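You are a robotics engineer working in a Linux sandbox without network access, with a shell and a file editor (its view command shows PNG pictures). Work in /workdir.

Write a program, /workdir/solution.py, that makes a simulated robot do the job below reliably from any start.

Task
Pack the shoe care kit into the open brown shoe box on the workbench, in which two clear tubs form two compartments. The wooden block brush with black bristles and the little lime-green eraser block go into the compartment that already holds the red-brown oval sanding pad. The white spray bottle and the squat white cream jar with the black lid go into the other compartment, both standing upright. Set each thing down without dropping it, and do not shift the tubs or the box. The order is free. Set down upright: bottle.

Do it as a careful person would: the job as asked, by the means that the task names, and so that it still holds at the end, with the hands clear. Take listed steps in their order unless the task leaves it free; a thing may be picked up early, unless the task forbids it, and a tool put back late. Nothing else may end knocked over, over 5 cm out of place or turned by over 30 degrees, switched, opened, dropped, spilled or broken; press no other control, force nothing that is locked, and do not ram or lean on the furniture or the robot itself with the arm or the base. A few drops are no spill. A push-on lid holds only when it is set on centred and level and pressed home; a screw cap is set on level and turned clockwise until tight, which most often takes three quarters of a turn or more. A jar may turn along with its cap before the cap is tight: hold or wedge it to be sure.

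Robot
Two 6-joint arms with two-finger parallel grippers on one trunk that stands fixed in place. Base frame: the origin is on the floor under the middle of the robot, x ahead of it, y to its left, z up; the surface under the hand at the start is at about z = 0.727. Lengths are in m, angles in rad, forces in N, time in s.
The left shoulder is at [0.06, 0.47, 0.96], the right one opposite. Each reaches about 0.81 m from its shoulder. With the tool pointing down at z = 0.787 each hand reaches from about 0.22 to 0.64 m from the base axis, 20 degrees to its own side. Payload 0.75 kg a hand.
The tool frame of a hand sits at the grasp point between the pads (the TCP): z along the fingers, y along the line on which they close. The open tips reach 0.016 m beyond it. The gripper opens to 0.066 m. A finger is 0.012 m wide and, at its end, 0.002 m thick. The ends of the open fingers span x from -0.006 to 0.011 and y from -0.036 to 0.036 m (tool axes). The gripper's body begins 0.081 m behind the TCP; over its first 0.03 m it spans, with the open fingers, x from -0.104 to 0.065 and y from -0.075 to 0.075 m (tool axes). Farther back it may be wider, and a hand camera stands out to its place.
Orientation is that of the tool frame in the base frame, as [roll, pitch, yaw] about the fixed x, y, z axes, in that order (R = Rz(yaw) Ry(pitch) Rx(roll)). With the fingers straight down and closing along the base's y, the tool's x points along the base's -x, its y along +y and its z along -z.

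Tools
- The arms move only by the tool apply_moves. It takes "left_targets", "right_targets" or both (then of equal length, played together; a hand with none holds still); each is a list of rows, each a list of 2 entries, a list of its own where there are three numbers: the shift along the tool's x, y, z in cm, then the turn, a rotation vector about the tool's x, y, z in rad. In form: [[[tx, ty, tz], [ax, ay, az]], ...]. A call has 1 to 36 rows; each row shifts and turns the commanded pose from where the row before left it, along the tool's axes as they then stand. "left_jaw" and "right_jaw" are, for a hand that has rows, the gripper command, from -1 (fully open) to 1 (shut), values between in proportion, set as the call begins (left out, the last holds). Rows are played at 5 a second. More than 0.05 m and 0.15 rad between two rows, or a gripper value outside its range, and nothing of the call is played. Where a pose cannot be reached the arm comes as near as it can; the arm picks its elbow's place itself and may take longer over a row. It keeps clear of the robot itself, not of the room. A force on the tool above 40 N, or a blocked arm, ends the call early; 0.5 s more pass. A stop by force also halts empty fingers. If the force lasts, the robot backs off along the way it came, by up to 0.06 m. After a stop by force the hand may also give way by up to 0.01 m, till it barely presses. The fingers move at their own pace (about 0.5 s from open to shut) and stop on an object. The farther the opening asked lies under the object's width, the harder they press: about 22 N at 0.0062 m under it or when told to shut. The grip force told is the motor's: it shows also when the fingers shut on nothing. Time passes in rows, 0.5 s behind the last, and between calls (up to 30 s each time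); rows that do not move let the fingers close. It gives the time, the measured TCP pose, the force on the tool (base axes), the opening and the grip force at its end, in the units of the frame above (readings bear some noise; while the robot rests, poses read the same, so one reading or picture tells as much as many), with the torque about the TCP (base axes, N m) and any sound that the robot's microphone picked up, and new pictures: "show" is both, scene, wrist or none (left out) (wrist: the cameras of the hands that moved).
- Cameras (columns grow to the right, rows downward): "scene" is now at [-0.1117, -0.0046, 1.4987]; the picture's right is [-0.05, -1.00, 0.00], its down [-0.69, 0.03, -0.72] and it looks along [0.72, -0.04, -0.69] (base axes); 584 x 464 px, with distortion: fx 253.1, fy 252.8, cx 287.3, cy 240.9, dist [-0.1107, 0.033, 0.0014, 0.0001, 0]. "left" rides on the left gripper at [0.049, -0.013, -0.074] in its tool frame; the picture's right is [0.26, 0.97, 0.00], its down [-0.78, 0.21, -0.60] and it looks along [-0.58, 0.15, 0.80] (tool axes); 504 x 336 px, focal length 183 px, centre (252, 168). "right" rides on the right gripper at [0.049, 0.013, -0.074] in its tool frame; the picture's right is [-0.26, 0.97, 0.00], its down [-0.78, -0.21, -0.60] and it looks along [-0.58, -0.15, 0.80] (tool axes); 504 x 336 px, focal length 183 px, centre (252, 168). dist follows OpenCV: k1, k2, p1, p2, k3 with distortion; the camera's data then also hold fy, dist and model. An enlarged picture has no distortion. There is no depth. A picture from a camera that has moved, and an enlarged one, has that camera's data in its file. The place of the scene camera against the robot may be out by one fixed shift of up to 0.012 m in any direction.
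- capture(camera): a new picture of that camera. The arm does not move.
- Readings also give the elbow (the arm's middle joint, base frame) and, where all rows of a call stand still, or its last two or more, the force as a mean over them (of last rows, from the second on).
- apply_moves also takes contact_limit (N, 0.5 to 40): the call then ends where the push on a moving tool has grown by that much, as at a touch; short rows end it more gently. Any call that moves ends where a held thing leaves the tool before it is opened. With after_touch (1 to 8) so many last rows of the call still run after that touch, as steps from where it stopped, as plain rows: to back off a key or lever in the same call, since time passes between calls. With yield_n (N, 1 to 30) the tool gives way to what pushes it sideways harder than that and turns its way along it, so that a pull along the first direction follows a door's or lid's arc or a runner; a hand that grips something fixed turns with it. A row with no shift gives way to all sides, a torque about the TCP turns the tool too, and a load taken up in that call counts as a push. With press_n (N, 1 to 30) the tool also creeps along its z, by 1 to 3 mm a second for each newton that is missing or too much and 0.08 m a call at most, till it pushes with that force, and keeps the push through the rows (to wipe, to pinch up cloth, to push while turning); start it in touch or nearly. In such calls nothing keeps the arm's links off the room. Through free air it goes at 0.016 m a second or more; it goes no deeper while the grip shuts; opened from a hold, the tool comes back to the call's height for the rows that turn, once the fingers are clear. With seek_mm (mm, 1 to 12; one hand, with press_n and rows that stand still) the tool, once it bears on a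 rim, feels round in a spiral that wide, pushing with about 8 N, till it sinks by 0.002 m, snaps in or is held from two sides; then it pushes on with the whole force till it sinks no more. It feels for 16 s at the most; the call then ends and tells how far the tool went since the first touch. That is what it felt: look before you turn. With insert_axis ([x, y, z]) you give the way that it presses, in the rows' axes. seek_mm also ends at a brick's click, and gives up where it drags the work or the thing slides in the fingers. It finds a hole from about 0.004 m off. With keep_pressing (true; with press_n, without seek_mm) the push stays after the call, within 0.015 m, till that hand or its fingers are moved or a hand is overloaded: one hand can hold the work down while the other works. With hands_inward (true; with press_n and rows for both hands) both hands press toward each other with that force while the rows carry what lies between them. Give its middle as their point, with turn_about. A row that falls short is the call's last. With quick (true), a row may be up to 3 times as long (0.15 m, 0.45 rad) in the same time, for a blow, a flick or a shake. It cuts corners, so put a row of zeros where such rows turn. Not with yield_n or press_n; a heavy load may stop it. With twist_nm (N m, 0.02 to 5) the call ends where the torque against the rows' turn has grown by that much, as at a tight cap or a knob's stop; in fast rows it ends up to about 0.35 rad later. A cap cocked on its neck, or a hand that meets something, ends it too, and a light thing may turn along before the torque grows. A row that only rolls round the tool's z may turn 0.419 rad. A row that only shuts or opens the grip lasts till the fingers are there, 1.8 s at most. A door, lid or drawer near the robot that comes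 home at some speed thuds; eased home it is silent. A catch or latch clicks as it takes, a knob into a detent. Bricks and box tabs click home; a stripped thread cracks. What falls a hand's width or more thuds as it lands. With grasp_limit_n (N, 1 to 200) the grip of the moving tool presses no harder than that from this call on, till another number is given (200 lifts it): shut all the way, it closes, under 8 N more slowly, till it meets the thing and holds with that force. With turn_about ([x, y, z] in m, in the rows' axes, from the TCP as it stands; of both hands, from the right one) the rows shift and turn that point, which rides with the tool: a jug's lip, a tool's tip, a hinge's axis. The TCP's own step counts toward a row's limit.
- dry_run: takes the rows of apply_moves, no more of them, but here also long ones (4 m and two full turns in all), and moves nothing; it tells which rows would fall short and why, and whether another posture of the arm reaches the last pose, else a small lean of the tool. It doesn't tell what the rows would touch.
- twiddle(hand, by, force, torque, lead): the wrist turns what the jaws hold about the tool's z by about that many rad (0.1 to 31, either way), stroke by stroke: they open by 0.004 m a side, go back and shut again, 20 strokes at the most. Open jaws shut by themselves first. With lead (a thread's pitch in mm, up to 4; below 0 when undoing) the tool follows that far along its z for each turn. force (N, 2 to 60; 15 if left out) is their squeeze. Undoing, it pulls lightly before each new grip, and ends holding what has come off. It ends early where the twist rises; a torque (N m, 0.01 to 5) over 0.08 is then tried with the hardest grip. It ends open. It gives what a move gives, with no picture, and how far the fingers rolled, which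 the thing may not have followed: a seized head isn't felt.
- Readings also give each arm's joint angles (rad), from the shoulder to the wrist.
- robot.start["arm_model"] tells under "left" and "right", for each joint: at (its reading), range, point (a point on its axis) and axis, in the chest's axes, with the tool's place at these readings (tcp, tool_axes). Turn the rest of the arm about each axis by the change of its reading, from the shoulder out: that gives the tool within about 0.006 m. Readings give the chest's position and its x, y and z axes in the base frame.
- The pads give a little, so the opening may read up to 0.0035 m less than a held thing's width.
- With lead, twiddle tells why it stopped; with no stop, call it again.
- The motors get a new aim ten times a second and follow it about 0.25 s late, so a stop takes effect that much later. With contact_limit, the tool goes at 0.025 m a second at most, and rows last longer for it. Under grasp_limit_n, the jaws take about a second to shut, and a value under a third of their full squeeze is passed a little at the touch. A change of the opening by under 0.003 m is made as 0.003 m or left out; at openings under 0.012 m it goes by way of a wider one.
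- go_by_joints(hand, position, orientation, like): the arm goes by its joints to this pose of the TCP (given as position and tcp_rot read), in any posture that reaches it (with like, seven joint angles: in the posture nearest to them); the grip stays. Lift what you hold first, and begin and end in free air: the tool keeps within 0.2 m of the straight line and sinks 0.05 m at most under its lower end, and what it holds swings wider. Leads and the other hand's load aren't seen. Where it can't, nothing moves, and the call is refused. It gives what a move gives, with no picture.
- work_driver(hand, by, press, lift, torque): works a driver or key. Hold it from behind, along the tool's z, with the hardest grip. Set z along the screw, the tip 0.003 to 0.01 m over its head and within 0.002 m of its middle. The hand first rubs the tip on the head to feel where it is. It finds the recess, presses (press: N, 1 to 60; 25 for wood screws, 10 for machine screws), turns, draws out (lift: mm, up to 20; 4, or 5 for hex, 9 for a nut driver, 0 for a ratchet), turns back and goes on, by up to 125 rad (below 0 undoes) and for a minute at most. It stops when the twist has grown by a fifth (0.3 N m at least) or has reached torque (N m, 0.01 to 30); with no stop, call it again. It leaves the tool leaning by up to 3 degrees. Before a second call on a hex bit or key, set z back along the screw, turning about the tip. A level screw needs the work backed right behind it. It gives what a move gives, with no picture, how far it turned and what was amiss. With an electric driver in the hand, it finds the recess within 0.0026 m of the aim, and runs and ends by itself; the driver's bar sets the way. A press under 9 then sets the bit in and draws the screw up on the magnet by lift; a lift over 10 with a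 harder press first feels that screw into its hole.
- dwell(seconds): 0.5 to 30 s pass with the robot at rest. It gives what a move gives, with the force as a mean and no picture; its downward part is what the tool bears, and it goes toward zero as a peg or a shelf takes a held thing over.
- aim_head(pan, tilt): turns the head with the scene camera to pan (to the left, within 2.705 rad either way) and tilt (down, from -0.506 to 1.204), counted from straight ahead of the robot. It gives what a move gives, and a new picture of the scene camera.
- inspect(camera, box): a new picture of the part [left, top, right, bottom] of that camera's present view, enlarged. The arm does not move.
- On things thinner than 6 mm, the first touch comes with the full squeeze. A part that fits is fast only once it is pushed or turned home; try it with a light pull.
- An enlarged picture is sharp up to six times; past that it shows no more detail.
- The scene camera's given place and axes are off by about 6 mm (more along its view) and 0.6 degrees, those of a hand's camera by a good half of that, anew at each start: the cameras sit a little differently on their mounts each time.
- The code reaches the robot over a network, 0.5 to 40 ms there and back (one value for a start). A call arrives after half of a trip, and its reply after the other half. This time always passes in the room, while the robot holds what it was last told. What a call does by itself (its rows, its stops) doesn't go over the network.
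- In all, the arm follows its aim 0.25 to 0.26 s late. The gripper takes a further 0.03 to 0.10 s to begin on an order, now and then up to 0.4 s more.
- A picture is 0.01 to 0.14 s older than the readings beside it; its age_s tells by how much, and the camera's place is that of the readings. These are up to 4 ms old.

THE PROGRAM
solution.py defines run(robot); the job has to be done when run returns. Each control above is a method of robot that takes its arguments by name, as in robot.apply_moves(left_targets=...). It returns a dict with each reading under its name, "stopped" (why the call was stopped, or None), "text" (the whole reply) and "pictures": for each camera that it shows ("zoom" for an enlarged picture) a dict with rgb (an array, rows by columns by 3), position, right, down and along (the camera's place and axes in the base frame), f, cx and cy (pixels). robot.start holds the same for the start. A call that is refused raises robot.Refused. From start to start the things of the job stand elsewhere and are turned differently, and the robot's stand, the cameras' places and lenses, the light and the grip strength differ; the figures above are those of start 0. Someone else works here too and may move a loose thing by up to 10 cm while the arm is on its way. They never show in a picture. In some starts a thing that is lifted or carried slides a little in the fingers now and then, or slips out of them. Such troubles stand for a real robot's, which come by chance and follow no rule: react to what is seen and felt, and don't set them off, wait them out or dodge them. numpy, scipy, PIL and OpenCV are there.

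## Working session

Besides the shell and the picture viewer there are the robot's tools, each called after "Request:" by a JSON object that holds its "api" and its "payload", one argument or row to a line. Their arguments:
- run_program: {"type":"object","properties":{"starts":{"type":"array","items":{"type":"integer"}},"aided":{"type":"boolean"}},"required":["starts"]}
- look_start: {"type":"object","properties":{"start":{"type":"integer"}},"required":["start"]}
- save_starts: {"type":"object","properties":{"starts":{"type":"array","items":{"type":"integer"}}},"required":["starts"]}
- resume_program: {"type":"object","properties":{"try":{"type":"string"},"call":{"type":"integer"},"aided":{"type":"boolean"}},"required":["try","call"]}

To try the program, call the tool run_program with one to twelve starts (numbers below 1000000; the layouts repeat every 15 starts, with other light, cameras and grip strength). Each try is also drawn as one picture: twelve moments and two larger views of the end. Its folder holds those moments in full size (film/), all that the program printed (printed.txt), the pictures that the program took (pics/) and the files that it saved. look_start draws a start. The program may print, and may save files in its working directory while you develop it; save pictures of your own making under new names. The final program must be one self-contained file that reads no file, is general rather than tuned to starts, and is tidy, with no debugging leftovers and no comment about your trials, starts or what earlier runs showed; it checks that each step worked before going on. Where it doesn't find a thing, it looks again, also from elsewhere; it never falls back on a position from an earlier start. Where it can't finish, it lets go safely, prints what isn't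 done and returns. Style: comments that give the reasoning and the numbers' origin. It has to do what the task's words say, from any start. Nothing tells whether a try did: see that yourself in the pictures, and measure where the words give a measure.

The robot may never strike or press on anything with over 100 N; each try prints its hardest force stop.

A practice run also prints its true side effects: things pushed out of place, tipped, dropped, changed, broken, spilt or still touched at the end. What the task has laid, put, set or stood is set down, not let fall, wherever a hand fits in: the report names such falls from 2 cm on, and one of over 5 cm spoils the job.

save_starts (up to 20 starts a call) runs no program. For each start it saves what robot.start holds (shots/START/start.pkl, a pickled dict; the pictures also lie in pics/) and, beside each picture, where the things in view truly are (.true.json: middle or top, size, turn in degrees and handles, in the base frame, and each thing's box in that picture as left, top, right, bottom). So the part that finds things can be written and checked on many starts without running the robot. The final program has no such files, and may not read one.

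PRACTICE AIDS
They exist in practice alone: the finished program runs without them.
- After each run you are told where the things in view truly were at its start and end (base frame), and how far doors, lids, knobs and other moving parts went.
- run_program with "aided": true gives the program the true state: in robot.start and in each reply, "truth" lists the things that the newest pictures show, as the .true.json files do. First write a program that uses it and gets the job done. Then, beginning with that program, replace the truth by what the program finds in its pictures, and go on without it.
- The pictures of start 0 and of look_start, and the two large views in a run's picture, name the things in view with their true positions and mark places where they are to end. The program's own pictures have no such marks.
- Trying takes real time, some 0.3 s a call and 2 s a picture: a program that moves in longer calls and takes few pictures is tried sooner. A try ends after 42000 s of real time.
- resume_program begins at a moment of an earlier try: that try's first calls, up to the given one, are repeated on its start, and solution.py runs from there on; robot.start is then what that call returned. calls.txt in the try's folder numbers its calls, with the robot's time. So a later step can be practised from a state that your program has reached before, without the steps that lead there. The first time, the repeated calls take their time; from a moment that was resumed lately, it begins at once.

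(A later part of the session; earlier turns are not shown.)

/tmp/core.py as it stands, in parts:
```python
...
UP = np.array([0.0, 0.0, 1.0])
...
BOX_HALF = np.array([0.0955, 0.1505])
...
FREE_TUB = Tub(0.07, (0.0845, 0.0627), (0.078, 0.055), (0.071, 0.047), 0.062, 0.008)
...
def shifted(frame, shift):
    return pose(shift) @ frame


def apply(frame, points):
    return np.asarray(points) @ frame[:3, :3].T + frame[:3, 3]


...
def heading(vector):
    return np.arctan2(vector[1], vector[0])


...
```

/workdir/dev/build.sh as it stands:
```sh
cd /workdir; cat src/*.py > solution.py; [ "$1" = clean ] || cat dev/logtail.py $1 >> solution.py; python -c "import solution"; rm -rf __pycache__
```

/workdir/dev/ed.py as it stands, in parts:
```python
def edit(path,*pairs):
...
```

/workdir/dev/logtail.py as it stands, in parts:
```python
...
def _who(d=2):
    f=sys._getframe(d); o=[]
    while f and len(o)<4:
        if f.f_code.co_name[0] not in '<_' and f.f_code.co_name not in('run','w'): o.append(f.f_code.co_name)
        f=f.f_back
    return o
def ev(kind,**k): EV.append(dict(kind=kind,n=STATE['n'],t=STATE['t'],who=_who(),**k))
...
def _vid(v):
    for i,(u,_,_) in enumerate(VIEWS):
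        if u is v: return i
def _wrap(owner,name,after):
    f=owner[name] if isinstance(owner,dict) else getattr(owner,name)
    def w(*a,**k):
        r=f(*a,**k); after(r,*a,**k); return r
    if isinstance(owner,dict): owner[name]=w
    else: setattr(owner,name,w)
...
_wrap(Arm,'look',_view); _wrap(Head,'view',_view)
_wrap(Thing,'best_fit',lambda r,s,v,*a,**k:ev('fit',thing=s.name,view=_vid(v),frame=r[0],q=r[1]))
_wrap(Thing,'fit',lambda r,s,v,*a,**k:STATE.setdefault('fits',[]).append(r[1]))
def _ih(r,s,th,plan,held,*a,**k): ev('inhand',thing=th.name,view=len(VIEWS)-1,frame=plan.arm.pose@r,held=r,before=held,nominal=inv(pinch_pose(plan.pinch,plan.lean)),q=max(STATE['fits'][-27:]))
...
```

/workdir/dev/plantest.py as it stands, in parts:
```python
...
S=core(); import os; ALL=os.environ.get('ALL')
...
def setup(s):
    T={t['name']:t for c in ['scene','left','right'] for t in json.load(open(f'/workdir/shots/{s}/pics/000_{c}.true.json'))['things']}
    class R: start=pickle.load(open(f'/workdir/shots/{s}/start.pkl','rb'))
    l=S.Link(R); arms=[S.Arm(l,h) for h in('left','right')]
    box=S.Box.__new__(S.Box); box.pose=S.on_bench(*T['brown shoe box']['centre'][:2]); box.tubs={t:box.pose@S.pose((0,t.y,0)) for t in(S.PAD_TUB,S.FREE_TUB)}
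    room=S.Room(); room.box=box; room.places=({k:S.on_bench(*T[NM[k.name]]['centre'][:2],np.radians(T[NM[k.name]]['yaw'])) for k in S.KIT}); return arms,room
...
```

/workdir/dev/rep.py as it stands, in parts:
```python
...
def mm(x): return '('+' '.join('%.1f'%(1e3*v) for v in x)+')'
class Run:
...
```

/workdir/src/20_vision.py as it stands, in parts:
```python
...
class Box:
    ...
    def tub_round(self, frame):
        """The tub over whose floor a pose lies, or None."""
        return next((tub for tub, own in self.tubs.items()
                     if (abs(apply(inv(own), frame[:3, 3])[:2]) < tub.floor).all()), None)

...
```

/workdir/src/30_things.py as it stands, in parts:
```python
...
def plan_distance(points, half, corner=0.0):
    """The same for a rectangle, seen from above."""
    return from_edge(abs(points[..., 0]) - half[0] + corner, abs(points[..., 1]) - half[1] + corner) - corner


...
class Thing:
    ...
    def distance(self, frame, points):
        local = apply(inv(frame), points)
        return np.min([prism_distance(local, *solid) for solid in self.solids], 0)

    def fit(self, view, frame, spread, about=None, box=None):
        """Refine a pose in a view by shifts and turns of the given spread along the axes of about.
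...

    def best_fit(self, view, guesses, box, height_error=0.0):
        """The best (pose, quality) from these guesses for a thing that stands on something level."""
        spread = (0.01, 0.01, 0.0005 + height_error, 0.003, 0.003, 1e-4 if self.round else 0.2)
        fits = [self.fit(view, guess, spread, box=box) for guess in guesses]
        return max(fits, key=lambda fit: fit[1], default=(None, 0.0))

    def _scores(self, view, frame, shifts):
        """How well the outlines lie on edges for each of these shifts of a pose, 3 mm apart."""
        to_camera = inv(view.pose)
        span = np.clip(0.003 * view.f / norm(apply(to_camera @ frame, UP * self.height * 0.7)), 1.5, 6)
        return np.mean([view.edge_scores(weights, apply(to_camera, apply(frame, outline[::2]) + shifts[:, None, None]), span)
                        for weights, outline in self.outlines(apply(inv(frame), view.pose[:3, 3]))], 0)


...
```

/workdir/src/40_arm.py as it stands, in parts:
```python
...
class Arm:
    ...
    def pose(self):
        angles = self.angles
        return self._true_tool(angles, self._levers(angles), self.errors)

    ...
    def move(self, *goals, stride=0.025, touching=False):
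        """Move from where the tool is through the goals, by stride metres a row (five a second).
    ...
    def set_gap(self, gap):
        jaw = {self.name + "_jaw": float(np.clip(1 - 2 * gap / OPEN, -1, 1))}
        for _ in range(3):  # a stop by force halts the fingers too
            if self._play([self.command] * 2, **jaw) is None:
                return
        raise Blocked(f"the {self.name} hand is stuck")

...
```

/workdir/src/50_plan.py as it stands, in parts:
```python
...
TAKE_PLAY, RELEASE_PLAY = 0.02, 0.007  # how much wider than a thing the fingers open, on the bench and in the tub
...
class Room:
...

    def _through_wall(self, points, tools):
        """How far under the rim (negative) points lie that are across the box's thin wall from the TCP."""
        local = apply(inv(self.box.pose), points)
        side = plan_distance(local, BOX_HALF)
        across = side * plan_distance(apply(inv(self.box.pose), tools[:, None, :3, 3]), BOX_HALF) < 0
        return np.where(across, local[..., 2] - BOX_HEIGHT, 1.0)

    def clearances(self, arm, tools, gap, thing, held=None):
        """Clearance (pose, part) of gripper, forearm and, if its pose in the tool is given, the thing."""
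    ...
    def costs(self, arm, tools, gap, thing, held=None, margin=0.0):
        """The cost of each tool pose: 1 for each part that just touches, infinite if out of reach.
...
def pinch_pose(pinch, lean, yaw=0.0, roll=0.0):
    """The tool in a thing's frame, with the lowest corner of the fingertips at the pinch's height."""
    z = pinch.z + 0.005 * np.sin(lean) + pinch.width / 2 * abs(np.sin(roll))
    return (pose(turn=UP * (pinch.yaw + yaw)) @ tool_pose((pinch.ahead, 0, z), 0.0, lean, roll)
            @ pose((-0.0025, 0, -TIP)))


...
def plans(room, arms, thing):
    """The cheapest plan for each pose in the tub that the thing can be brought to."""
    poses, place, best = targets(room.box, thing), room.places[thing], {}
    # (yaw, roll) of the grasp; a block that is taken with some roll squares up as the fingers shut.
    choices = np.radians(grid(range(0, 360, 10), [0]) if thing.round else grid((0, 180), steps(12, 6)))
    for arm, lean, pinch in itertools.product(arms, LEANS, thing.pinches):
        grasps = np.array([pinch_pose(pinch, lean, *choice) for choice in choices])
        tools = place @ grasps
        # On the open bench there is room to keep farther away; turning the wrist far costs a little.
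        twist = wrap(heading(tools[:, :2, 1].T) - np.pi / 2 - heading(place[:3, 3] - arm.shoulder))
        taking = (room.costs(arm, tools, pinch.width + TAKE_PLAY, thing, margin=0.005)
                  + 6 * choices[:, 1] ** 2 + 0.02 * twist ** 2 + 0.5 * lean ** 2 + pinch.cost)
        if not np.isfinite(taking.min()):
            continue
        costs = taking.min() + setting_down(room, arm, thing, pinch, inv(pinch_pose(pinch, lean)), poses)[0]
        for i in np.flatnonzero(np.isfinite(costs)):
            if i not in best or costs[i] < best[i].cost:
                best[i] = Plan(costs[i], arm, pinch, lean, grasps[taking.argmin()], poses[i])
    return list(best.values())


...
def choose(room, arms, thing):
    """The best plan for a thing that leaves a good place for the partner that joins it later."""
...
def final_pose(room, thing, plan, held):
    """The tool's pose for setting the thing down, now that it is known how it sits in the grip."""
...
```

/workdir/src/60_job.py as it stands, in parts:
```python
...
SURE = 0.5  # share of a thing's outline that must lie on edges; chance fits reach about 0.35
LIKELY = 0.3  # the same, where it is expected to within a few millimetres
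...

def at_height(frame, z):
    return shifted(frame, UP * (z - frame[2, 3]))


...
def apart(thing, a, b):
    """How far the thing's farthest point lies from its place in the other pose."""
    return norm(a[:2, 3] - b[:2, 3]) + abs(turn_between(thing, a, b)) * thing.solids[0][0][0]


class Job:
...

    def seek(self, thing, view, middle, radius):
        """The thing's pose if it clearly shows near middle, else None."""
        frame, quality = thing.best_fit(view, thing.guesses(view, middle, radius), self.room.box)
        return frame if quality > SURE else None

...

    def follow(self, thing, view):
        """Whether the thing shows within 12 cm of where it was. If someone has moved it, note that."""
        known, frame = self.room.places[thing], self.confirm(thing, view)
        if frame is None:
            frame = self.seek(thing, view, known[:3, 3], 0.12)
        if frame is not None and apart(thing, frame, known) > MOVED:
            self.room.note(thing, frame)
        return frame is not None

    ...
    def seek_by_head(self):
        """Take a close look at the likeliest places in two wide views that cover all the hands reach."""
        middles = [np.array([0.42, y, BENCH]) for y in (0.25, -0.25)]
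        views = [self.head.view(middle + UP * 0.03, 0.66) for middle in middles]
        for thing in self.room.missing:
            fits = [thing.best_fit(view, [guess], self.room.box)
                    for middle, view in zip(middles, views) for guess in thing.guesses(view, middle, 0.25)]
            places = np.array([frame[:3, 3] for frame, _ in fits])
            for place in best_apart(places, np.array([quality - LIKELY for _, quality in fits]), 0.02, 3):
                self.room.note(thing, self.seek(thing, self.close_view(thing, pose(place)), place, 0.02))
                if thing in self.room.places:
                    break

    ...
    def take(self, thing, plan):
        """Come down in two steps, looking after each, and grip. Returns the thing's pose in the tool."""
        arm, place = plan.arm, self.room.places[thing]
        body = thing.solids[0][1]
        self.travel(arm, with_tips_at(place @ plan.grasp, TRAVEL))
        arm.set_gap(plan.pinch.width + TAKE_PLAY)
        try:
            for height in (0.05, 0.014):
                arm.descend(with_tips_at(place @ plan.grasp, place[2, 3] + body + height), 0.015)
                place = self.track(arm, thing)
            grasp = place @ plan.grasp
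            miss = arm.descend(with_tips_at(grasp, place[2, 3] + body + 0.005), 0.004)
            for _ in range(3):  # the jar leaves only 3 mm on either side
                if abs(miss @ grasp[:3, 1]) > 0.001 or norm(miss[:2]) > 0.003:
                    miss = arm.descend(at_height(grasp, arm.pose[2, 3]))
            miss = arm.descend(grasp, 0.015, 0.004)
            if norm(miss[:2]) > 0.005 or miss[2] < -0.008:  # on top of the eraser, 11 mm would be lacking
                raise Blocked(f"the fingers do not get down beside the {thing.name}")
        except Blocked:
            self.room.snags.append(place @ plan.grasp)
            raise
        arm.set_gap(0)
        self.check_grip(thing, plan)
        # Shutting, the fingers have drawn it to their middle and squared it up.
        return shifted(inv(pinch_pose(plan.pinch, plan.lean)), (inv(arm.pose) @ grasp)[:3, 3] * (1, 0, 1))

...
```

Request:
{"api": "run_program", "payload": {
  "starts": [15,16,17,18,20,21,22,23,24,26],
  "aided": true
}}

```text
start 15: the program ran to its end; ended at 358 s after 224 calls; force stops 1, the hardest at 45 N; side effects: none; picture: runs/015_start15/film.png
truly, at the start (base frame, m): brown shoe cream jar middle [0.45, 0.24, 0.748], turned -90.0 degrees; suds box top [0.5, 0.07, 0.735], turned -90.0 degrees; black bristle brush middle [0.464, -0.261, 0.744], turned 32.0 degrees; rinse box top [0.5, -0.07, 0.735], turned -90.0 degrees; lime eraser block middle [0.254, -0.202, 0.731], turned -131.0 degrees; shoe cleaner bottle middle [0.297, 0.087, 0.796], turned 90.0 degrees; shoe cleaner spray button middle [0.297, 0.087, 0.886], slid to -0.0 (shut 0.0, open 0.006); shoe cleaner spray top middle [0.297, 0.087, 0.863], turned 90.0 degrees; rinse water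 box middle [0.5, -0.07, 0.762], turned -90.0 degrees; oval sanding pad middle [0.5, -0.07, 0.737], turned -90.0 degrees; brown shoe box middle [0.5, 0.0, 0.78], turned -90.0 degrees; cream jar lid middle [0.45, 0.24, 0.766], turned -90.0 degrees; soapy water box middle [0.5, 0.07, 0.76], turned -90.0 degrees
truly, at the end (base frame, m): brown shoe cream jar middle [0.531, 0.063, 0.756], turned -90.0 degrees; suds box top [0.501, 0.069, 0.735], turned -90.0 degrees; black bristle brush middle [0.507, -0.082, 0.756], turned -7.0 degrees; rinse box top [0.5, -0.07, 0.735], turned -90.0 degrees; lime eraser block middle [0.506, -0.047, 0.744], turned -179.0 degrees; shoe cleaner bottle middle [0.466, 0.081, 0.804], turned 160.0 degrees; brown shoe box lid middle [0.34, -0.53, 0.742], turned -90.0 degrees; black trainer middle [0.533, -0.45, 0.779], turned 90.0 degrees
truly, parts that move: shoe cleaner spray button slides from 0 (shut) to 6 (open) mm: -0 at the start, -0 to -0 on the way, -0 at the end; sneaker tongue turns from 0 (shut) to 115 (open) degrees: 6 at the start, 6 to 6 on the way, 6 at the end
robot time 358 s, 224 calls, cpu 54 s

start 16: the program ran to its end; ended at 357 s after 225 calls; force stops 0; side effects: none; picture: runs/015_start16/film.png
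truly, at the start (base frame, m): brown shoe cream jar middle [0.45, 0.24, 0.748], turned -90.0 degrees; suds box top [0.5, 0.07, 0.735], turned -90.0 degrees; black bristle brush middle [0.345, -0.284, 0.744], turned 21.0 degrees; rinse box top [0.5, -0.07, 0.735], turned -90.0 degrees; lime eraser block middle [0.302, 0.011, 0.731], turned 147.0 degrees; shoe cleaner bottle middle [0.242, 0.179, 0.796], turned 149.0 degrees; shoe cleaner spray button middle [0.242, 0.179, 0.886], slid to -0.0 (shut 0.0, open 0.006); shoe cleaner spray top middle [0.242, 0.179, 0.863], turned 149.0 degrees; rinse water box middle [0.5, -0.07, 0.762], turned -90.0 degrees; brown shoe box middle [0.5, 0.0, 0.78], turned -90.0 degrees; oval sanding pad middle [0.5, -0.07, 0.737], turned -90.0 degrees; cream jar lid middle [0.45, 0.24, 0.766], turned -90.0 degrees; soapy water box middle [0.5, 0.07, 0.76], turned -90.0 degrees
truly, at the end (base frame, m): brown shoe cream jar middle [0.531, 0.066, 0.756], turned -90.0 degrees; suds box top [0.5, 0.07, 0.735], turned -90.0 degrees; black bristle brush middle [0.507, -0.075, 0.756], turned 0.0 degrees; rinse box top [0.497, -0.07, 0.735], turned -90.0 degrees; lime eraser block middle [0.505, -0.044, 0.744], turned -180.0 degrees; shoe cleaner bottle middle [0.467, 0.072, 0.804], turned 179.0 degrees; brown shoe box lid middle [0.34, -0.53, 0.742], turned -90.0 degrees; black trainer middle [0.533, -0.45, 0.779], turned 90.0 degrees; sponge middle [0.535, -0.705, 0.743]
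truly, parts that move: shoe cleaner spray button slides from 0 (shut) to 6 (open) mm: -0 at the start, -0 to -0 on the way, -0 at the end; sneaker tongue turns from 0 (shut) to 115 (open) degrees: 6 at the start, 6 to 6 on the way, 6 at the end
robot time 357 s, 225 calls, cpu 56 s

start 17: the program ran to its end; ended at 385 s after 230 calls; force stops 0; side effects: none; picture: runs/015_start17/film.png
truly, at the start (base frame, m): brown shoe cream jar middle [0.45, 0.19, 0.748], turned -90.0 degrees; suds box top [0.5, 0.02, 0.735], turned -90.0 degrees; black bristle brush middle [0.399, -0.344, 0.744], turned -114.0 degrees; rinse box top [0.5, -0.12, 0.735], turned -90.0 degrees; lime eraser block middle [0.234, -0.228, 0.731], turned -76.0 degrees; shoe cleaner bottle middle [0.337, 0.153, 0.796], turned 18.0 degrees; shoe cleaner spray button middle [0.337, 0.153, 0.886], slid to -0.0 (shut 0.0, open 0.006); shoe cleaner spray top middle [0.337, 0.153, 0.863], turned 18.0 degrees; cream jar lid middle [0.45, 0.19, 0.766], turned -90.0 degrees; soapy water box middle [0.5, 0.02, 0.76], turned -90.0 degrees; brown shoe box middle [0.5, -0.05, 0.78], turned -90.0 degrees; rinse water box middle [0.5, -0.12, 0.762], turned -90.0 degrees; oval sanding pad middle [0.5, -0.12, 0.737], turned -90.0 degrees; black trainer middle [0.533, -0.5, 0.779], turned 90.0 degrees
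truly, at the end (base frame, m): brown shoe cream jar middle [0.529, 0.012, 0.756], turned -60.0 degrees; suds box top [0.5, 0.02, 0.735], turned -90.0 degrees; black bristle brush middle [0.494, -0.126, 0.756], turned -6.0 degrees; rinse box top [0.5, -0.12, 0.735], turned -90.0 degrees; lime eraser block middle [0.505, -0.097, 0.744], turned 180.0 degrees; shoe cleaner bottle middle [0.467, 0.031, 0.804], turned 38.0 degrees; brown shoe box lid middle [0.34, -0.58, 0.742], turned -90.0 degrees; black trainer middle [0.533, -0.5, 0.779], turned 90.0 degrees
truly, parts that move: shoe cleaner spray button slides from 0 (shut) to 6 (open) mm: -0 at the start, -0 to -0 on the way, -0 at the end; sneaker tongue turns from 0 (shut) to 115 (open) degrees: 6 at the start, 6 to 6 on the way, 6 at the end
robot time 385 s, 230 calls, cpu 64 s

start 18: the program ran to its end; ended at 362 s after 224 calls; force stops 0; side effects: none; picture: runs/015_start18/film.png
truly, at the start (base frame, m): brown shoe cream jar middle [0.45, 0.29, 0.748], turned -90.0 degrees; suds box top [0.5, 0.12, 0.735], turned -90.0 degrees; black bristle brush middle [0.397, -0.235, 0.744], turned 53.0 degrees; rinse box top [0.5, -0.02, 0.735], turned -90.0 degrees; lime eraser block middle [0.348, -0.121, 0.731], turned -16.0 degrees; shoe cleaner bottle middle [0.25, 0.092, 0.796], turned -50.0 degrees; shoe cleaner spray button middle [0.25, 0.092, 0.886], slid to -0.0 (shut 0.0, open 0.006); shoe cleaner spray top middle [0.25, 0.092, 0.863], turned -50.0 degrees; soapy water box middle [0.5, 0.12, 0.76], turned -90.0 degrees; cream jar lid middle [0.45, 0.29, 0.766], turned -90.0 degrees; brown shoe box middle [0.5, 0.05, 0.78], turned -90.0 degrees; rinse water box middle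 [0.5, -0.02, 0.762], turned -90.0 degrees; oval sanding pad middle [0.5, -0.02, 0.737], turned -90.0 degrees
truly, at the end (base frame, m): brown shoe cream jar middle [0.53, 0.12, 0.756], turned 1.0 degrees; suds box top [0.501, 0.119, 0.735], turned -90.0 degrees; black bristle brush middle [0.516, -0.028, 0.756], turned 1.0 degrees; rinse box top [0.497, -0.02, 0.735], turned -90.0 degrees; lime eraser block middle [0.514, 0.003, 0.744], turned 0.0 degrees; shoe cleaner bottle middle [0.469, 0.106, 0.804], turned 172.0 degrees; brown shoe box lid middle [0.34, -0.48, 0.742], turned -90.0 degrees; sponge middle [0.535, -0.655, 0.743]; black trainer middle [0.533, -0.4, 0.779], turned 90.0 degrees
truly, parts that move: shoe cleaner spray button slides from 0 (shut) to 6 (open) mm: -0 at the start, -0 to -0 on the way, -0 at the end; sneaker tongue turns from 0 (shut) to 115 (open) degrees: 6 at the start, 6 to 6 on the way, 6 at the end
robot time 362 s, 224 calls, cpu 53 s

start 20: the program ran to its end; ended at 387 s after 227 calls; force stops 0; side effects: none; picture: runs/015_start20/film.png
truly, at the start (base frame, m): brown shoe cream jar middle [0.45, 0.19, 0.748], turned -90.0 degrees; suds box top [0.5, 0.02, 0.735], turned -90.0 degrees; black bristle brush middle [0.263, -0.328, 0.744], turned 73.0 degrees; rinse box top [0.5, -0.12, 0.735], turned -90.0 degrees; lime eraser block middle [0.291, -0.098, 0.731], turned 173.0 degrees; shoe cleaner bottle middle [0.329, 0.135, 0.796], turned -168.0 degrees; shoe cleaner spray button middle [0.329, 0.135, 0.886], slid to -0.0 (shut 0.0, open 0.006); shoe cleaner spray top middle [0.329, 0.135, 0.863], turned -168.0 degrees; cream jar lid middle [0.45, 0.19, 0.766], turned -90.0 degrees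; soapy water box middle [0.5, 0.02, 0.76], turned -90.0 degrees; brown shoe box middle [0.5, -0.05, 0.78], turned -90.0 degrees; rinse water box middle [0.5, -0.12, 0.762], turned -90.0 degrees; oval sanding pad middle [0.5, -0.12, 0.737], turned -90.0 degrees
truly, at the end (base frame, m): brown shoe cream jar middle [0.53, 0.016, 0.756], turned -80.0 degrees; suds box top [0.5, 0.02, 0.735], turned -90.0 degrees; black bristle brush middle [0.51, -0.129, 0.756], turned -180.0 degrees; rinse box top [0.5, -0.12, 0.735], turned -90.0 degrees; lime eraser block middle [0.503, -0.099, 0.744], turned 180.0 degrees; shoe cleaner bottle middle [0.465, 0.033, 0.804], turned -148.0 degrees; brown shoe box lid middle [0.34, -0.58, 0.742], turned -90.0 degrees; black trainer middle [0.533, -0.5, 0.779], turned 90.0 degrees
truly, parts that move: shoe cleaner spray button slides from 0 (shut) to 6 (open) mm: -0 at the start, -0 to -0 on the way, -0 at the end; sneaker tongue turns from 0 (shut) to 115 (open) degrees: 6 at the start, 6 to 6 on the way, 6 at the end
robot time 387 s, 227 calls, cpu 64 s

start 21: the program ran to its end; ended at 373 s after 226 calls; force stops 0; side effects: none; picture: runs/015_start21/film.png
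truly, at the start (base frame, m): brown shoe cream jar middle [0.4, 0.29, 0.748], turned -90.0 degrees; suds box top [0.45, 0.12, 0.735], turned -90.0 degrees; black bristle brush middle [0.318, -0.231, 0.744], turned 86.0 degrees; rinse box top [0.45, -0.02, 0.735], turned -90.0 degrees; lime eraser block middle [0.307, -0.114, 0.731], turned 2.0 degrees; shoe cleaner bottle middle [0.246, 0.171, 0.796], turned 83.0 degrees; shoe cleaner spray button middle [0.246, 0.171, 0.886], slid to -0.0 (shut 0.0, open 0.006); shoe cleaner spray top middle [0.246, 0.171, 0.863], turned 83.0 degrees; rinse water box middle [0.45, -0.02, 0.762], turned -90.0 degrees; oval sanding pad middle [0.45, -0.02, 0.737], turned -90.0 degrees; cream jar lid middle [0.4, 0.29, 0.766], turned -90.0 degrees; brown shoe box middle [0.45, 0.05, 0.78], turned -90.0 degrees; soapy water box middle [0.45, 0.12, 0.76], turned -90.0 degrees; black trainer middle [0.483, -0.4, 0.779], turned 90.0 degrees; brown shoe box lid middle [0.29, -0.48, 0.742], turned -90.0 degrees; sneaker tongue middle [0.708, 0.118, 0.837], turned to 6.0 degrees (shut 0.0, open 115.0)
truly, at the end (base frame, m): brown shoe cream jar middle [0.482, 0.127, 0.756], turned -1.0 degrees; suds box top [0.452, 0.119, 0.735], turned -90.0 degrees; black bristle brush middle [0.453, -0.017, 0.756], turned 24.0 degrees; rinse box top [0.452, -0.018, 0.735], turned -90.0 degrees; lime eraser block middle [0.489, -0.039, 0.744], turned -14.0 degrees; shoe cleaner bottle middle [0.419, 0.115, 0.804], turned -68.0 degrees; brown shoe box lid middle [0.29, -0.48, 0.742], turned -90.0 degrees; black trainer middle [0.483, -0.4, 0.779], turned 90.0 degrees; sponge middle [0.485, -0.655, 0.743]
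truly, parts that move: shoe cleaner spray button slides from 0 (shut) to 6 (open) mm: -0 at the start, -0 to -0 on the way, -0 at the end; sneaker tongue turns from 0 (shut) to 115 (open) degrees: 6 at the start, 6 to 6 on the way, 6 at the end; shoe dryer door turns from 0 (shut) to 115 (open) degrees: 0 at the start, 0 to 0 on the way, 0 at the end
robot time 373 s, 226 calls, cpu 63 s

start 22: the program ran to its end; ended at 408 s after 250 calls; force stops 0; side effects: none; picture: runs/015_start22/film.png
truly, at the start (base frame, m): brown shoe cream jar middle [0.45, 0.24, 0.748], turned -90.0 degrees; suds box top [0.5, 0.07, 0.735], turned -90.0 degrees; black bristle brush middle [0.353, -0.247, 0.744], turned 129.0 degrees; rinse box top [0.5, -0.07, 0.735], turned -90.0 degrees; lime eraser block middle [0.314, -0.049, 0.731], turned 151.0 degrees; shoe cleaner bottle middle [0.277, 0.077, 0.796], turned -135.0 degrees; shoe cleaner spray button middle [0.277, 0.077, 0.886], slid to -0.0 (shut 0.0, open 0.006); shoe cleaner spray top middle [0.277, 0.077, 0.863], turned -135.0 degrees; rinse water box middle [0.5, -0.07, 0.762], turned -90.0 degrees; brown shoe box middle [0.5, 0.0, 0.78], turned -90.0 degrees; oval sanding pad middle [0.5, -0.07, 0.737], turned -90.0 degrees; soapy water box middle [0.5, 0.07, 0.76], turned -90.0 degrees; cream jar lid middle [0.45, 0.24, 0.766], turned -90.0 degrees
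truly, at the end (base frame, m): brown shoe cream jar middle [0.535, 0.067, 0.756], turned -80.0 degrees; suds box top [0.501, 0.069, 0.735], turned -90.0 degrees; black bristle brush middle [0.504, -0.075, 0.756], turned 0.0 degrees; rinse box top [0.502, -0.068, 0.735], turned -90.0 degrees; lime eraser block middle [0.507, -0.043, 0.744], turned -179.0 degrees; shoe cleaner bottle middle [0.469, 0.076, 0.804], turned -64.0 degrees; brown shoe box lid middle [0.34, -0.53, 0.742], turned -90.0 degrees; black trainer middle [0.533, -0.45, 0.779], turned 90.0 degrees; sponge middle [0.535, -0.705, 0.743]
truly, parts that move: shoe cleaner spray button slides from 0 (shut) to 6 (open) mm: -0 at the start, -0 to -0 on the way, -0 at the end; sneaker tongue turns from 0 (shut) to 115 (open) degrees: 6 at the start, 6 to 6 on the way, 6 at the end
Packing the eraser: the eraser is no longer where it was.
robot time 408 s, 250 calls, cpu 64 s

start 23: the program ran to its end; ended at 374 s after 229 calls; force stops 0; side effects: none; picture: runs/015_start23/film.png
truly, at the start (base frame, m): brown shoe cream jar middle [0.45, 0.24, 0.748], turned -90.0 degrees; suds box top [0.5, 0.07, 0.735], turned -90.0 degrees; black bristle brush middle [0.517, -0.231, 0.744], turned -46.0 degrees; rinse box top [0.5, -0.07, 0.735], turned -90.0 degrees; lime eraser block middle [0.309, 0.022, 0.731], turned -6.0 degrees; shoe cleaner bottle middle [0.354, 0.236, 0.796], turned 104.0 degrees; shoe cleaner spray button middle [0.354, 0.236, 0.886], slid to -0.0 (shut 0.0, open 0.006); shoe cleaner spray top middle [0.354, 0.236, 0.863], turned 104.0 degrees; rinse water box middle [0.5, -0.07, 0.762], turned -90.0 degrees; brown shoe box middle [0.5, 0.0, 0.78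], turned -90.0 degrees; oval sanding pad middle [0.5, -0.07, 0.737], turned -90.0 degrees; cream jar lid middle [0.45, 0.24, 0.766], turned -90.0 degrees; soapy water box middle [0.5, 0.07, 0.76], turned -90.0 degrees
truly, at the end (base frame, m): brown shoe cream jar middle [0.533, 0.061, 0.756], turned -10.0 degrees; suds box top [0.501, 0.069, 0.735], turned -90.0 degrees; black bristle brush middle [0.505, -0.075, 0.756], turned 179.0 degrees; rinse box top [0.499, -0.068, 0.735], turned -90.0 degrees; lime eraser block middle [0.505, -0.045, 0.744], turned -1.0 degrees; shoe cleaner bottle middle [0.468, 0.065, 0.804], turned 134.0 degrees; brown shoe box lid middle [0.34, -0.53, 0.742], turned -90.0 degrees; black trainer middle [0.533, -0.45, 0.779], turned 90.0 degrees; sponge middle [0.535, -0.705, 0.743]
truly, parts that move: shoe cleaner spray button slides from 0 (shut) to 6 (open) mm: -0 at the start, -0 to -0 on the way, -0 at the end; sneaker tongue turns from 0 (shut) to 115 (open) degrees: 6 at the start, 6 to 6 on the way, 6 at the end
robot time 374 s, 229 calls, cpu 60 s

start 24: the program ran to its end; ended at 366 s after 223 calls; force stops 0; side effects: none; picture: runs/015_start24/film.png
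truly, at the start (base frame, m): brown shoe cream jar middle [0.45, 0.34, 0.748], turned -90.0 degrees; suds box top [0.5, 0.17, 0.735], turned -90.0 degrees; black bristle brush middle [0.284, -0.217, 0.744], turned 139.0 degrees; rinse box top [0.5, 0.03, 0.735], turned -90.0 degrees; lime eraser block middle [0.259, -0.001, 0.731], turned 1.0 degrees; shoe cleaner bottle middle [0.264, 0.294, 0.796], turned -53.0 degrees; shoe cleaner spray button middle [0.264, 0.294, 0.886], slid to -0.0 (shut 0.0, open 0.006); shoe cleaner spray top middle [0.264, 0.294, 0.863], turned -53.0 degrees; cream jar lid middle [0.45, 0.34, 0.766], turned -90.0 degrees; soapy water box middle [0.5, 0.17, 0.76], turned -90.0 degrees; rinse water box middle [0.5, 0.03, 0.762], turned -90.0 degrees; brown shoe box middle [0.5, 0.1, 0.78], turned -90.0 degrees; oval sanding pad middle [0.5, 0.03, 0.737], turned -90.0 degrees
truly, at the end (base frame, m): brown shoe cream jar middle [0.532, 0.173, 0.756], turned -2.0 degrees; suds box top [0.501, 0.17, 0.735], turned -90.0 degrees; black bristle brush middle [0.515, 0.032, 0.756], turned 23.0 degrees; rinse box top [0.499, 0.029, 0.735], turned -90.0 degrees; lime eraser block middle [0.541, 0.008, 0.743], turned 17.0 degrees; shoe cleaner bottle middle [0.468, 0.161, 0.804], turned 157.0 degrees; brown shoe box lid middle [0.34, -0.43, 0.742], turned -90.0 degrees; sponge middle [0.535, -0.605, 0.743]; dryer heat dial middle [0.536, -0.869, 0.959], turned to -50.0 degrees (shut -50.0, open 50.0)
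truly, parts that move: shoe cleaner spray button slides from 0 (shut) to 6 (open) mm: -0 at the start, -0 to -0 on the way, -0 at the end; shoe dryer door turns from 0 (shut) to 115 (open) degrees: 0 at the start, 0 to 0 on the way, 0 at the end; sneaker tongue turns from 0 (shut) to 115 (open) degrees: 6 at the start, 6 to 6 on the way, 6 at the end; dryer heat dial turns from -50 (shut) to 50 (open) degrees: -50 at the start, -50 to -50 on the way, -50 at the end
robot time 366 s, 223 calls, cpu 54 s

start 26: the program ran to its end; ended at 396 s after 250 calls; force stops 0; side effects: none; picture: runs/015_start26/film.png
truly, at the start (base frame, m): brown shoe cream jar middle [0.5, 0.24, 0.748], turned -90.0 degrees; suds box top [0.55, 0.07, 0.735], turned -90.0 degrees; black bristle brush middle [0.316, -0.179, 0.744], turned -138.0 degrees; rinse box top [0.55, -0.07, 0.735], turned -90.0 degrees; lime eraser block middle [0.316, -0.03, 0.731], turned -149.0 degrees; shoe cleaner bottle middle [0.294, 0.065, 0.796], turned 137.0 degrees; shoe cleaner spray button middle [0.294, 0.065, 0.886], slid to -0.0 (shut 0.0, open 0.006); shoe cleaner spray top middle [0.294, 0.065, 0.863], turned 137.0 degrees; rinse water box middle [0.55, -0.07, 0.762], turned -90.0 degrees; brown shoe box middle [0.55, 0.0, 0.78], turned -90.0 degrees; oval sanding pad middle [0.55, -0.07, 0.737], turned -90.0 degrees; cream jar lid middle [0.5, 0.24, 0.766], turned -90.0 degrees; soapy water box middle [0.55, 0.07, 0.76], turned -90.0 degrees
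truly, at the end (base frame, m): brown shoe cream jar middle [0.584, 0.062, 0.756], turned -100.0 degrees; suds box top [0.55, 0.07, 0.735], turned -90.0 degrees; black bristle brush middle [0.546, -0.071, 0.756], turned 163.0 degrees; lime eraser block middle [0.577, -0.047, 0.744], turned -16.0 degrees; shoe cleaner bottle middle [0.52, 0.078, 0.804], turned -162.0 degrees; brown shoe box lid middle [0.39, -0.53, 0.742], turned -90.0 degrees
truly, parts that move: shoe cleaner spray button slides from 0 (shut) to 6 (open) mm: -0 at the start, -0 to -0 on the way, -0 at the end; sneaker tongue turns from 0 (shut) to 115 (open) degrees: 6 at the start, 6 to 6 on the way, 6 at the end
Packing the eraser: the eraser is no longer where it was.
robot time 396 s, 250 calls, cpu 55 s
```

```bash
cd /workdir; python dev/summ.py 015 | grep -v '^cal' | cut -c1-215
```

```text
== 015_start15
37 fit cream jar v17 q0.41 err (33.5 -306.3 0.0) seek_by_head<survey
105 extra stops so far: 1, the hardest at 45 N | stopped in row 1 (right hand): the force on the tool passed its limit at 45 N (the readings are from afte ['call', 'set_gap', 'take', 'pack']
123 release eraser high 0.003
199 inhand spray bottle v64 q0.78 err (-1.8 -1.4 2.7) tilt 1/1 slide (-1.6 -0.1 2.5) [0.3 0.8 0.2]
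== 015_start16
== 015_start17
37 fit cream jar v17 q0.47 err (35.5 -304.4 0.0) seek_by_head<survey
40 fit brush v16 q0.42 err (0.9 794.1 -0.0) yaw -27.1 seek_by_head<survey
41 fit spray bottle v16 q0.44 err (12.3 5.1 0.0) seek_by_head<survey
41 fit spray bottle v16 q0.33 err (-6.7 -2.3 0.0) seek_by_head<survey
47 fit brush v24 q0.51 err (-11.2 1.1 -0.0) yaw 6.4 confirm<follow
49 fit brush v25 q0.58 err (-11.9 -0.0 0.0) yaw 6.5 confirm<follow
== 015_start18
40 fit spray bottle v16 q0.41 err (9.8 3.1 0.0) seek_by_head<survey
== 015_start20
39 fit brush v16 q0.40 err (146.9 779.7 -0.0) yaw -34.0 seek_by_head<survey
40 fit spray bottle v17 q0.41 err (116.2 -186.0 0.0) seek_by_head<survey
117 inhand eraser v43 q0.80 err (-1.6 4.0 -2.8) yaw 0.8 tilt 0/1 slide (-0.1 -0.0 5.1) [ 0.1  0.7 -0. ]
== 015_start21
40 fit spray bottle v16 q0.46 err (73.0 360.8 0.0) seek_by_head<survey
40 fit spray bottle v17 q0.40 err (135.0 -252.3 -0.0) seek_by_head<survey
107 fit spray bottle v39 q0.21 err (-0.4 0.0 0.1) confirm<follow
109 inhand eraser v40 q0.47 err (-4.3 -1.4 4.1) yaw -1.0 tilt 5/1 slide (1.2 -0.7 2.7) [0.1 0.1 0.2]
== 015_start22
40 fit spray bottle v16 q0.39 err (-6.0 -1.2 -0.0) seek_by_head<survey
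99 TROUBLE the eraser is no longer where it was ['track', 'take', 'pack']
== 015_start23
141 fit spray bottle v51 q0.64 err (-4.2 8.8 0.2) confirm<follow
== 015_start24
40 fit spray bottle v16 q0.50 err (179.4 -320.6 -0.0) seek_by_head<survey
40 fit spray bottle v17 q0.55 err (180.2 -320.4 -0.0) seek_by_head<survey
40 fit spray bottle v17 q0.51 err (189.9 -320.3 -0.0) seek_by_head<survey
40 fit spray bottle v17 q0.47 err (191.3 -320.3 -0.0) seek_by_head<survey
40 fit spray bottle v17 q0.44 err (200.9 -320.4 -0.0) seek_by_head<survey
177 fit eraser v58 q0.42 err (-4.7 -0.7 0.5) yaw -8.0 tilt 0/15 confirm<inspect_tub
== 015_start26
99 TROUBLE the eraser is no longer where it was ['track', 'take', 'pack']
```

```bash
cd /workdir && cat > /tmp/a.py <<'E'
import sys; sys.path.insert(0,'dev')
from rep import *
import glob,os
for d in sorted(glob.glob('runs/'+sys.argv[1]+'_*')):
    r=Run(os.path.basename(d)); calls=[]; cur=None
    for e in r.ev:
        if e['kind']=='plan': cur=e
        if e['kind']=='move': mv=e
        if e['kind']=='call' and e['name']=='apply_moves': calls.append(e['reply'])
        if e['kind']=='gap' and e['want']==0 and cur['thing']=='eraser':
            h=e['arm']; print(r.name[9:],'w%.0f'%(cur['pinch']['width']*1e3),'lean %.0f roll %.0f'%(np.degrees(cur['lean']),np.degrees(mv['goal'][2,1])),'miss',mm((mv['pose']-mv['goal'])[:3,3]),'then',mm((e['pose']-mv['pose'])[:3,3]),'Fz',[c[h+'_contact_force'][2] for c in calls[-4:]],'gap %.1f'%(e['gap']*1e3),calls[-1][h+'_finger_force'])
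E
python /tmp/a.py '01[45]'
```

```text
19 w34 lean 10 roll -6 miss (-0.3 -0.3 3.3) then (-0.6 3.5 -1.2) Fz [7.2, 6.3, 24.0, 14.9] gap 31.0 33.0
27 w34 lean 10 roll -12 miss (0.6 0.4 6.1) then (2.6 3.2 -2.3) Fz [4.9, 11.4, 23.6, 15.1] gap 30.8 33.8
15 w34 lean 15 roll 0 miss (-0.2 0.5 2.6) then (-0.7 -1.1 -0.0) Fz [6.7, 15.9, -1.5, -0.7] gap 30.4 33.1
16 w34 lean 10 roll 0 miss (0.9 -0.9 1.7) then (-2.2 2.9 0.0) Fz [4.5, 5.9, 11.0, 6.7] gap 30.1 33.0
17 w34 lean 15 roll 0 miss (2.2 1.5 2.3) then (1.3 -4.8 -0.1) Fz [6.3, 7.2, 14.1, 15.9] gap 30.5 24.0
18 w34 lean 15 roll 0 miss (1.4 1.5 3.3) then (-2.9 1.2 -0.4) Fz [6.2, 4.2, 8.5, 11.2] gap 30.2 29.9
20 w34 lean 10 roll 0 miss (-0.4 0.0 3.5) then (-1.8 0.9 -0.3) Fz [3.7, 6.8, 12.3, 15.1] gap 30.6 28.4
21 w12 lean 20 roll -6 miss (0.2 0.1 3.6) then (-0.2 -0.7 -0.7) Fz [3.9, 4.1, 8.8, 7.0] gap 10.4 24.3
22 w34 lean 10 roll 0 miss (-0.4 -0.2 2.0) then (-3.0 2.8 -0.2) Fz [4.2, 4.7, 11.1, 13.0] gap 30.3 32.6
23 w34 lean 10 roll 0 miss (-0.6 0.0 3.5) then (-1.7 1.6 0.1) Fz [5.1, 5.7, 11.0, 11.8] gap 29.9 33.1
24 w34 lean 20 roll -12 miss (1.9 -1.1 6.4) then (2.9 -0.7 -2.5) Fz [0.3, 9.4, 17.0, 10.3] gap 30.4 32.2
26 w34 lean 20 roll 0 miss (-0.3 -0.3 3.1) then (0.1 0.2 -0.1) Fz [3.9, 4.1, 12.3, 11.9] gap 30.6 31.2
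```

```bash
cd /workdir && PYTHONPATH=dev python -B - <<'E'
from ed import edit
edit('src/50_plan.py',
('''        taking = (room.costs(arm, tools, pinch.width + TAKE_PLAY, thing, margin=0.005)
                  + 6 * choices[:, 1] ** 2 +''','''        # Roll raises one finger, which loses this share of its hold.
        lost = pinch.width * np.sin(choices[:, 1]) / (thing.solids[0][1] - max(pinch.z, 0))
        taking = (room.costs(arm, tools, pinch.width + TAKE_PLAY, thing, margin=0.005)
                  + 2 * lost ** 2 +'''),
('''    def _through_wall(''','''    def has_space(self, thing, frame):
        """Whether a thing could stand there: in a tub or beside the box, and not inside anything else."""
        local = apply(inv(self.box.pose), frame[:3, 3])
        borne = self.box.tub_round(frame) if local[2] > FREE_TUB.rest / 2 else plan_distance(local, BOX_HALF) > 0
        return bool(borne) and self.distance(frame[:3, 3], thing) > 0

    def _through_wall('''))
edit('src/30_things.py',
('    def best_fit(','    def _scores(','''    def standing_fits(self, view, guesses, box, height_error=0.0):
        """(pose, quality) from each of these guesses, for a thing that stands on something level."""
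        spread = (0.01, 0.01, 0.0005 + height_error, 0.003, 0.003, 1e-4 if self.round else 0.2)
        return [self.fit(view, guess, spread, box=box) for guess in guesses]

'''))
edit('src/60_job.py',
('    def seek(self','    def follow(','''    def candidates(self, thing, view, middle, radius):
        """(pose, quality) for each place near middle where the thing may be standing."""
        fits = thing.standing_fits(view, thing.guesses(view, middle, radius), self.room.box)
        return [(frame, quality) for frame, quality in fits if self.room.has_space(thing, frame)]

    def seek(self, thing, view, middle, radius):
        """The thing's pose if it clearly shows near middle, else None."""
        frame, quality = best_of(self.candidates(thing, view, middle, radius))
        return frame if quality > SURE else None

    def confirm(self, thing, view, height_error=0.0):
        """The thing's pose if it shows about where it was last seen, else None."""
        known = self.room.places[thing]
        guesses = [known, *thing.guesses(view, known[:3, 3], 0.02)]
        frame, quality = best_of(thing.standing_fits(view, guesses, self.room.box, height_error))
        return frame if quality > (LIKELY if apart(thing, frame, known) < 0.008 else SURE) else None

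'''),
('''            fits = [thing.best_fit(view, [guess]''','''            places = np.array''',
'''            fits = [fit for middle, view in zip(middles, views) for fit in self.candidates(thing, view, middle, 0.25)]
'''),
('def at_height(','''def best_of(fits):
    return max(fits, key=lambda fit: fit[1], default=(None, 0.0))


def at_height('''),
('''        arm.set_gap(0)
        self.check_grip''','''        if plan.pinch.z < 0:  # the fingertips have felt where the bench is; ease off so that they can slide
            grasp = at_height(grasp, arm.pose[2, 3] + plan.pinch.z)
            arm.move(shifted(arm.pose, UP * 0.0004), touching=True)
        arm.set_gap(0)
        self.check_grip'''))
edit('dev/logtail.py',("_wrap(Thing,'best_fit'","_wrap(Thing,'fit'","""def _sf(r,s,v,*a,**k):
    if 'candidates' not in _who(): b=best_of(r); ev('fit',thing=s.name,view=_vid(v),frame=b[0],q=b[1])
_wrap(Thing,'standing_fits',_sf)
_wrap(Job,'candidates',lambda r,s,th,v,*a,**k:ev('fit',thing=th.name,view=_vid(v),frame=best_of(r)[0],q=best_of(r)[1]))
"""))
E
bash dev/build.sh
cat > dev/movetest.py <<'E'
import sys; sys.path.insert(0,'/workdir/dev')
from plantest import *
from numpy.linalg import inv
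rng=np.random.default_rng(int(sys.argv[1])); res=[]
for s in range(15):
    arms,room=setup(s)
    for k in S.KIT:
        p0=S.choose(room,arms,k); home=room.places[k]
        for _ in range(int(sys.argv[2])):
            while True:
                a=rng.uniform(0,6.283); d=rng.uniform(.05,.1); f=S.shifted(home,[d*np.cos(a),d*np.sin(a),0])@S.pose(turn=S.UP*rng.uniform(-.5,.5))
                if room.distance(S.apply(f,k.points),k).min()>.015 and f[0,3]>.22: break
            room.places[k]=f; gapd=room.distance(S.apply(f,k.points),k).min()
            try: p=S.choose(room,arms,k)
            except S.Trouble as e: print(s,k.name,f[:2,3].round(3),'NONE'); res.append((k.name,-1,-1)); continue
            held=inv(S.pinch_pose(p.pinch,p.lean)); tl=S.final_pose(room,k,p,held)
            c1=room.clearances(p.arm,(f@p.grasp)[None],p.pinch.width+.02,k); c2=room.clearances(p.arm,tl[None],p.pinch.width+.007,k,held).min()
            res.append((k.name,c1.min(),c2))
            if c1.min()<.003 or c2<.002: print(s,k.name,f[:2,3].round(3),'yaw %.0f gap %.0f'%(np.degrees(S.heading(f[:,0])),gapd*1e3),p.arm.name,'c%.1f lean %.0f take %.0f(part %d) put %.0f'%(p.cost,np.degrees(p.lean),c1.min()*1e3,c1.argmin(),c2*1e3))
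        room.places[k]=p0.target
for k in S.KIT:
    a=np.array([r[1:] for r in res if r[0]==k.name]); print(k.name,len(a),(a.min(1)<0).sum(),(a.min(1)<.003).sum())
E
export OMP_NUM_THREADS=1; python dev/movetest.py 1 3 > /tmp/p1 & python dev/movetest.py 2 3 > /tmp/p2; wait; cat /tmp/p1 /tmp/p2
```

```text
Still running in the background as job /tmp/bash_jobs.1000/004e29ac8a49 (pid 3565).
```

```bash
ps aux --sort=-%cpu | head -4 | cut -c1-150; cat /tmp/p1 /tmp/p2
```

```text
USER       PID %CPU %MEM    VSZ   RSS TTY      STAT START   TIME COMMAND
root         1  0.4  0.3  66128 13788 ?        S<Ll 05:44   0:29 /process_api --firecracker-init --addr 0.0.0.0:2024 --max-ws-buffer-size 32768 --bloc
```

```bash
kill -INT 3576; sleep 1; kill -- -$(cat /tmp/bash_jobs.1000/004e29ac8a49/pid); cd /workdir; export OMP_NUM_THREADS=1; timeout -s INT 40 python -u dev/movetest.py 1 3 2>&1 | tail -20 | cut -c1-160
```

```text
Traceback (most recent call last):
  File "/workdir/dev/movetest.py", line 8, in <module>
    p0=S.choose(room,arms,k); home=room.places[k]
  File "/tmp/core.py", line 1117, in choose
    own = plans(room, arms, thing)
  File "/tmp/core.py", line 1087, in plans
    poses, place, best = targets(room.box, thing), room.places[thing], {}
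                         ~~~~~~~^^^^^^^^^^^^^^^^^
  File "/tmp/core.py", line 1063, in targets
    return np.array([box.tubs[thing.tub] @ pose((x, y, thing.tub.rest), UP * np.radians(yaw))
                                           ~~~~^^^^^^^^^^^^^^^^^^^^^^^^^^^^^^^^^^^^^^^^^^^^^^
  File "/tmp/core.py", line 64, in pose
    result[:3, 3] = position
    ~~~~~~^^^^^^^
KeyboardInterrupt
```

```bash
cd /workdir; export OMP_NUM_THREADS=1; python -u dev/movetest.py 1 2 > /tmp/p1 & python -u dev/movetest.py 2 2 > /tmp/p2; wait; cat /tmp/p1 /tmp/p2
```

```text
3 eraser [ 0.335 -0.203] yaw -20 gap 33 right c1.4 lean 20 take 42(part 1) put 1
6 eraser [ 0.286 -0.027] yaw -12 gap 50 right c1.0 lean 10 take 18(part 4) put 2
cream jar 30 0 0
eraser 30 0 2
brush 30 0 0
spray bottle 30 0 0
11 eraser [ 0.406 -0.05 ] yaw -148 gap 31 right c1.5 lean 20 take 27(part 4) put 1
cream jar 30 0 0
eraser 30 0 2
brush 30 0 0
spray bottle 30 0 0
```

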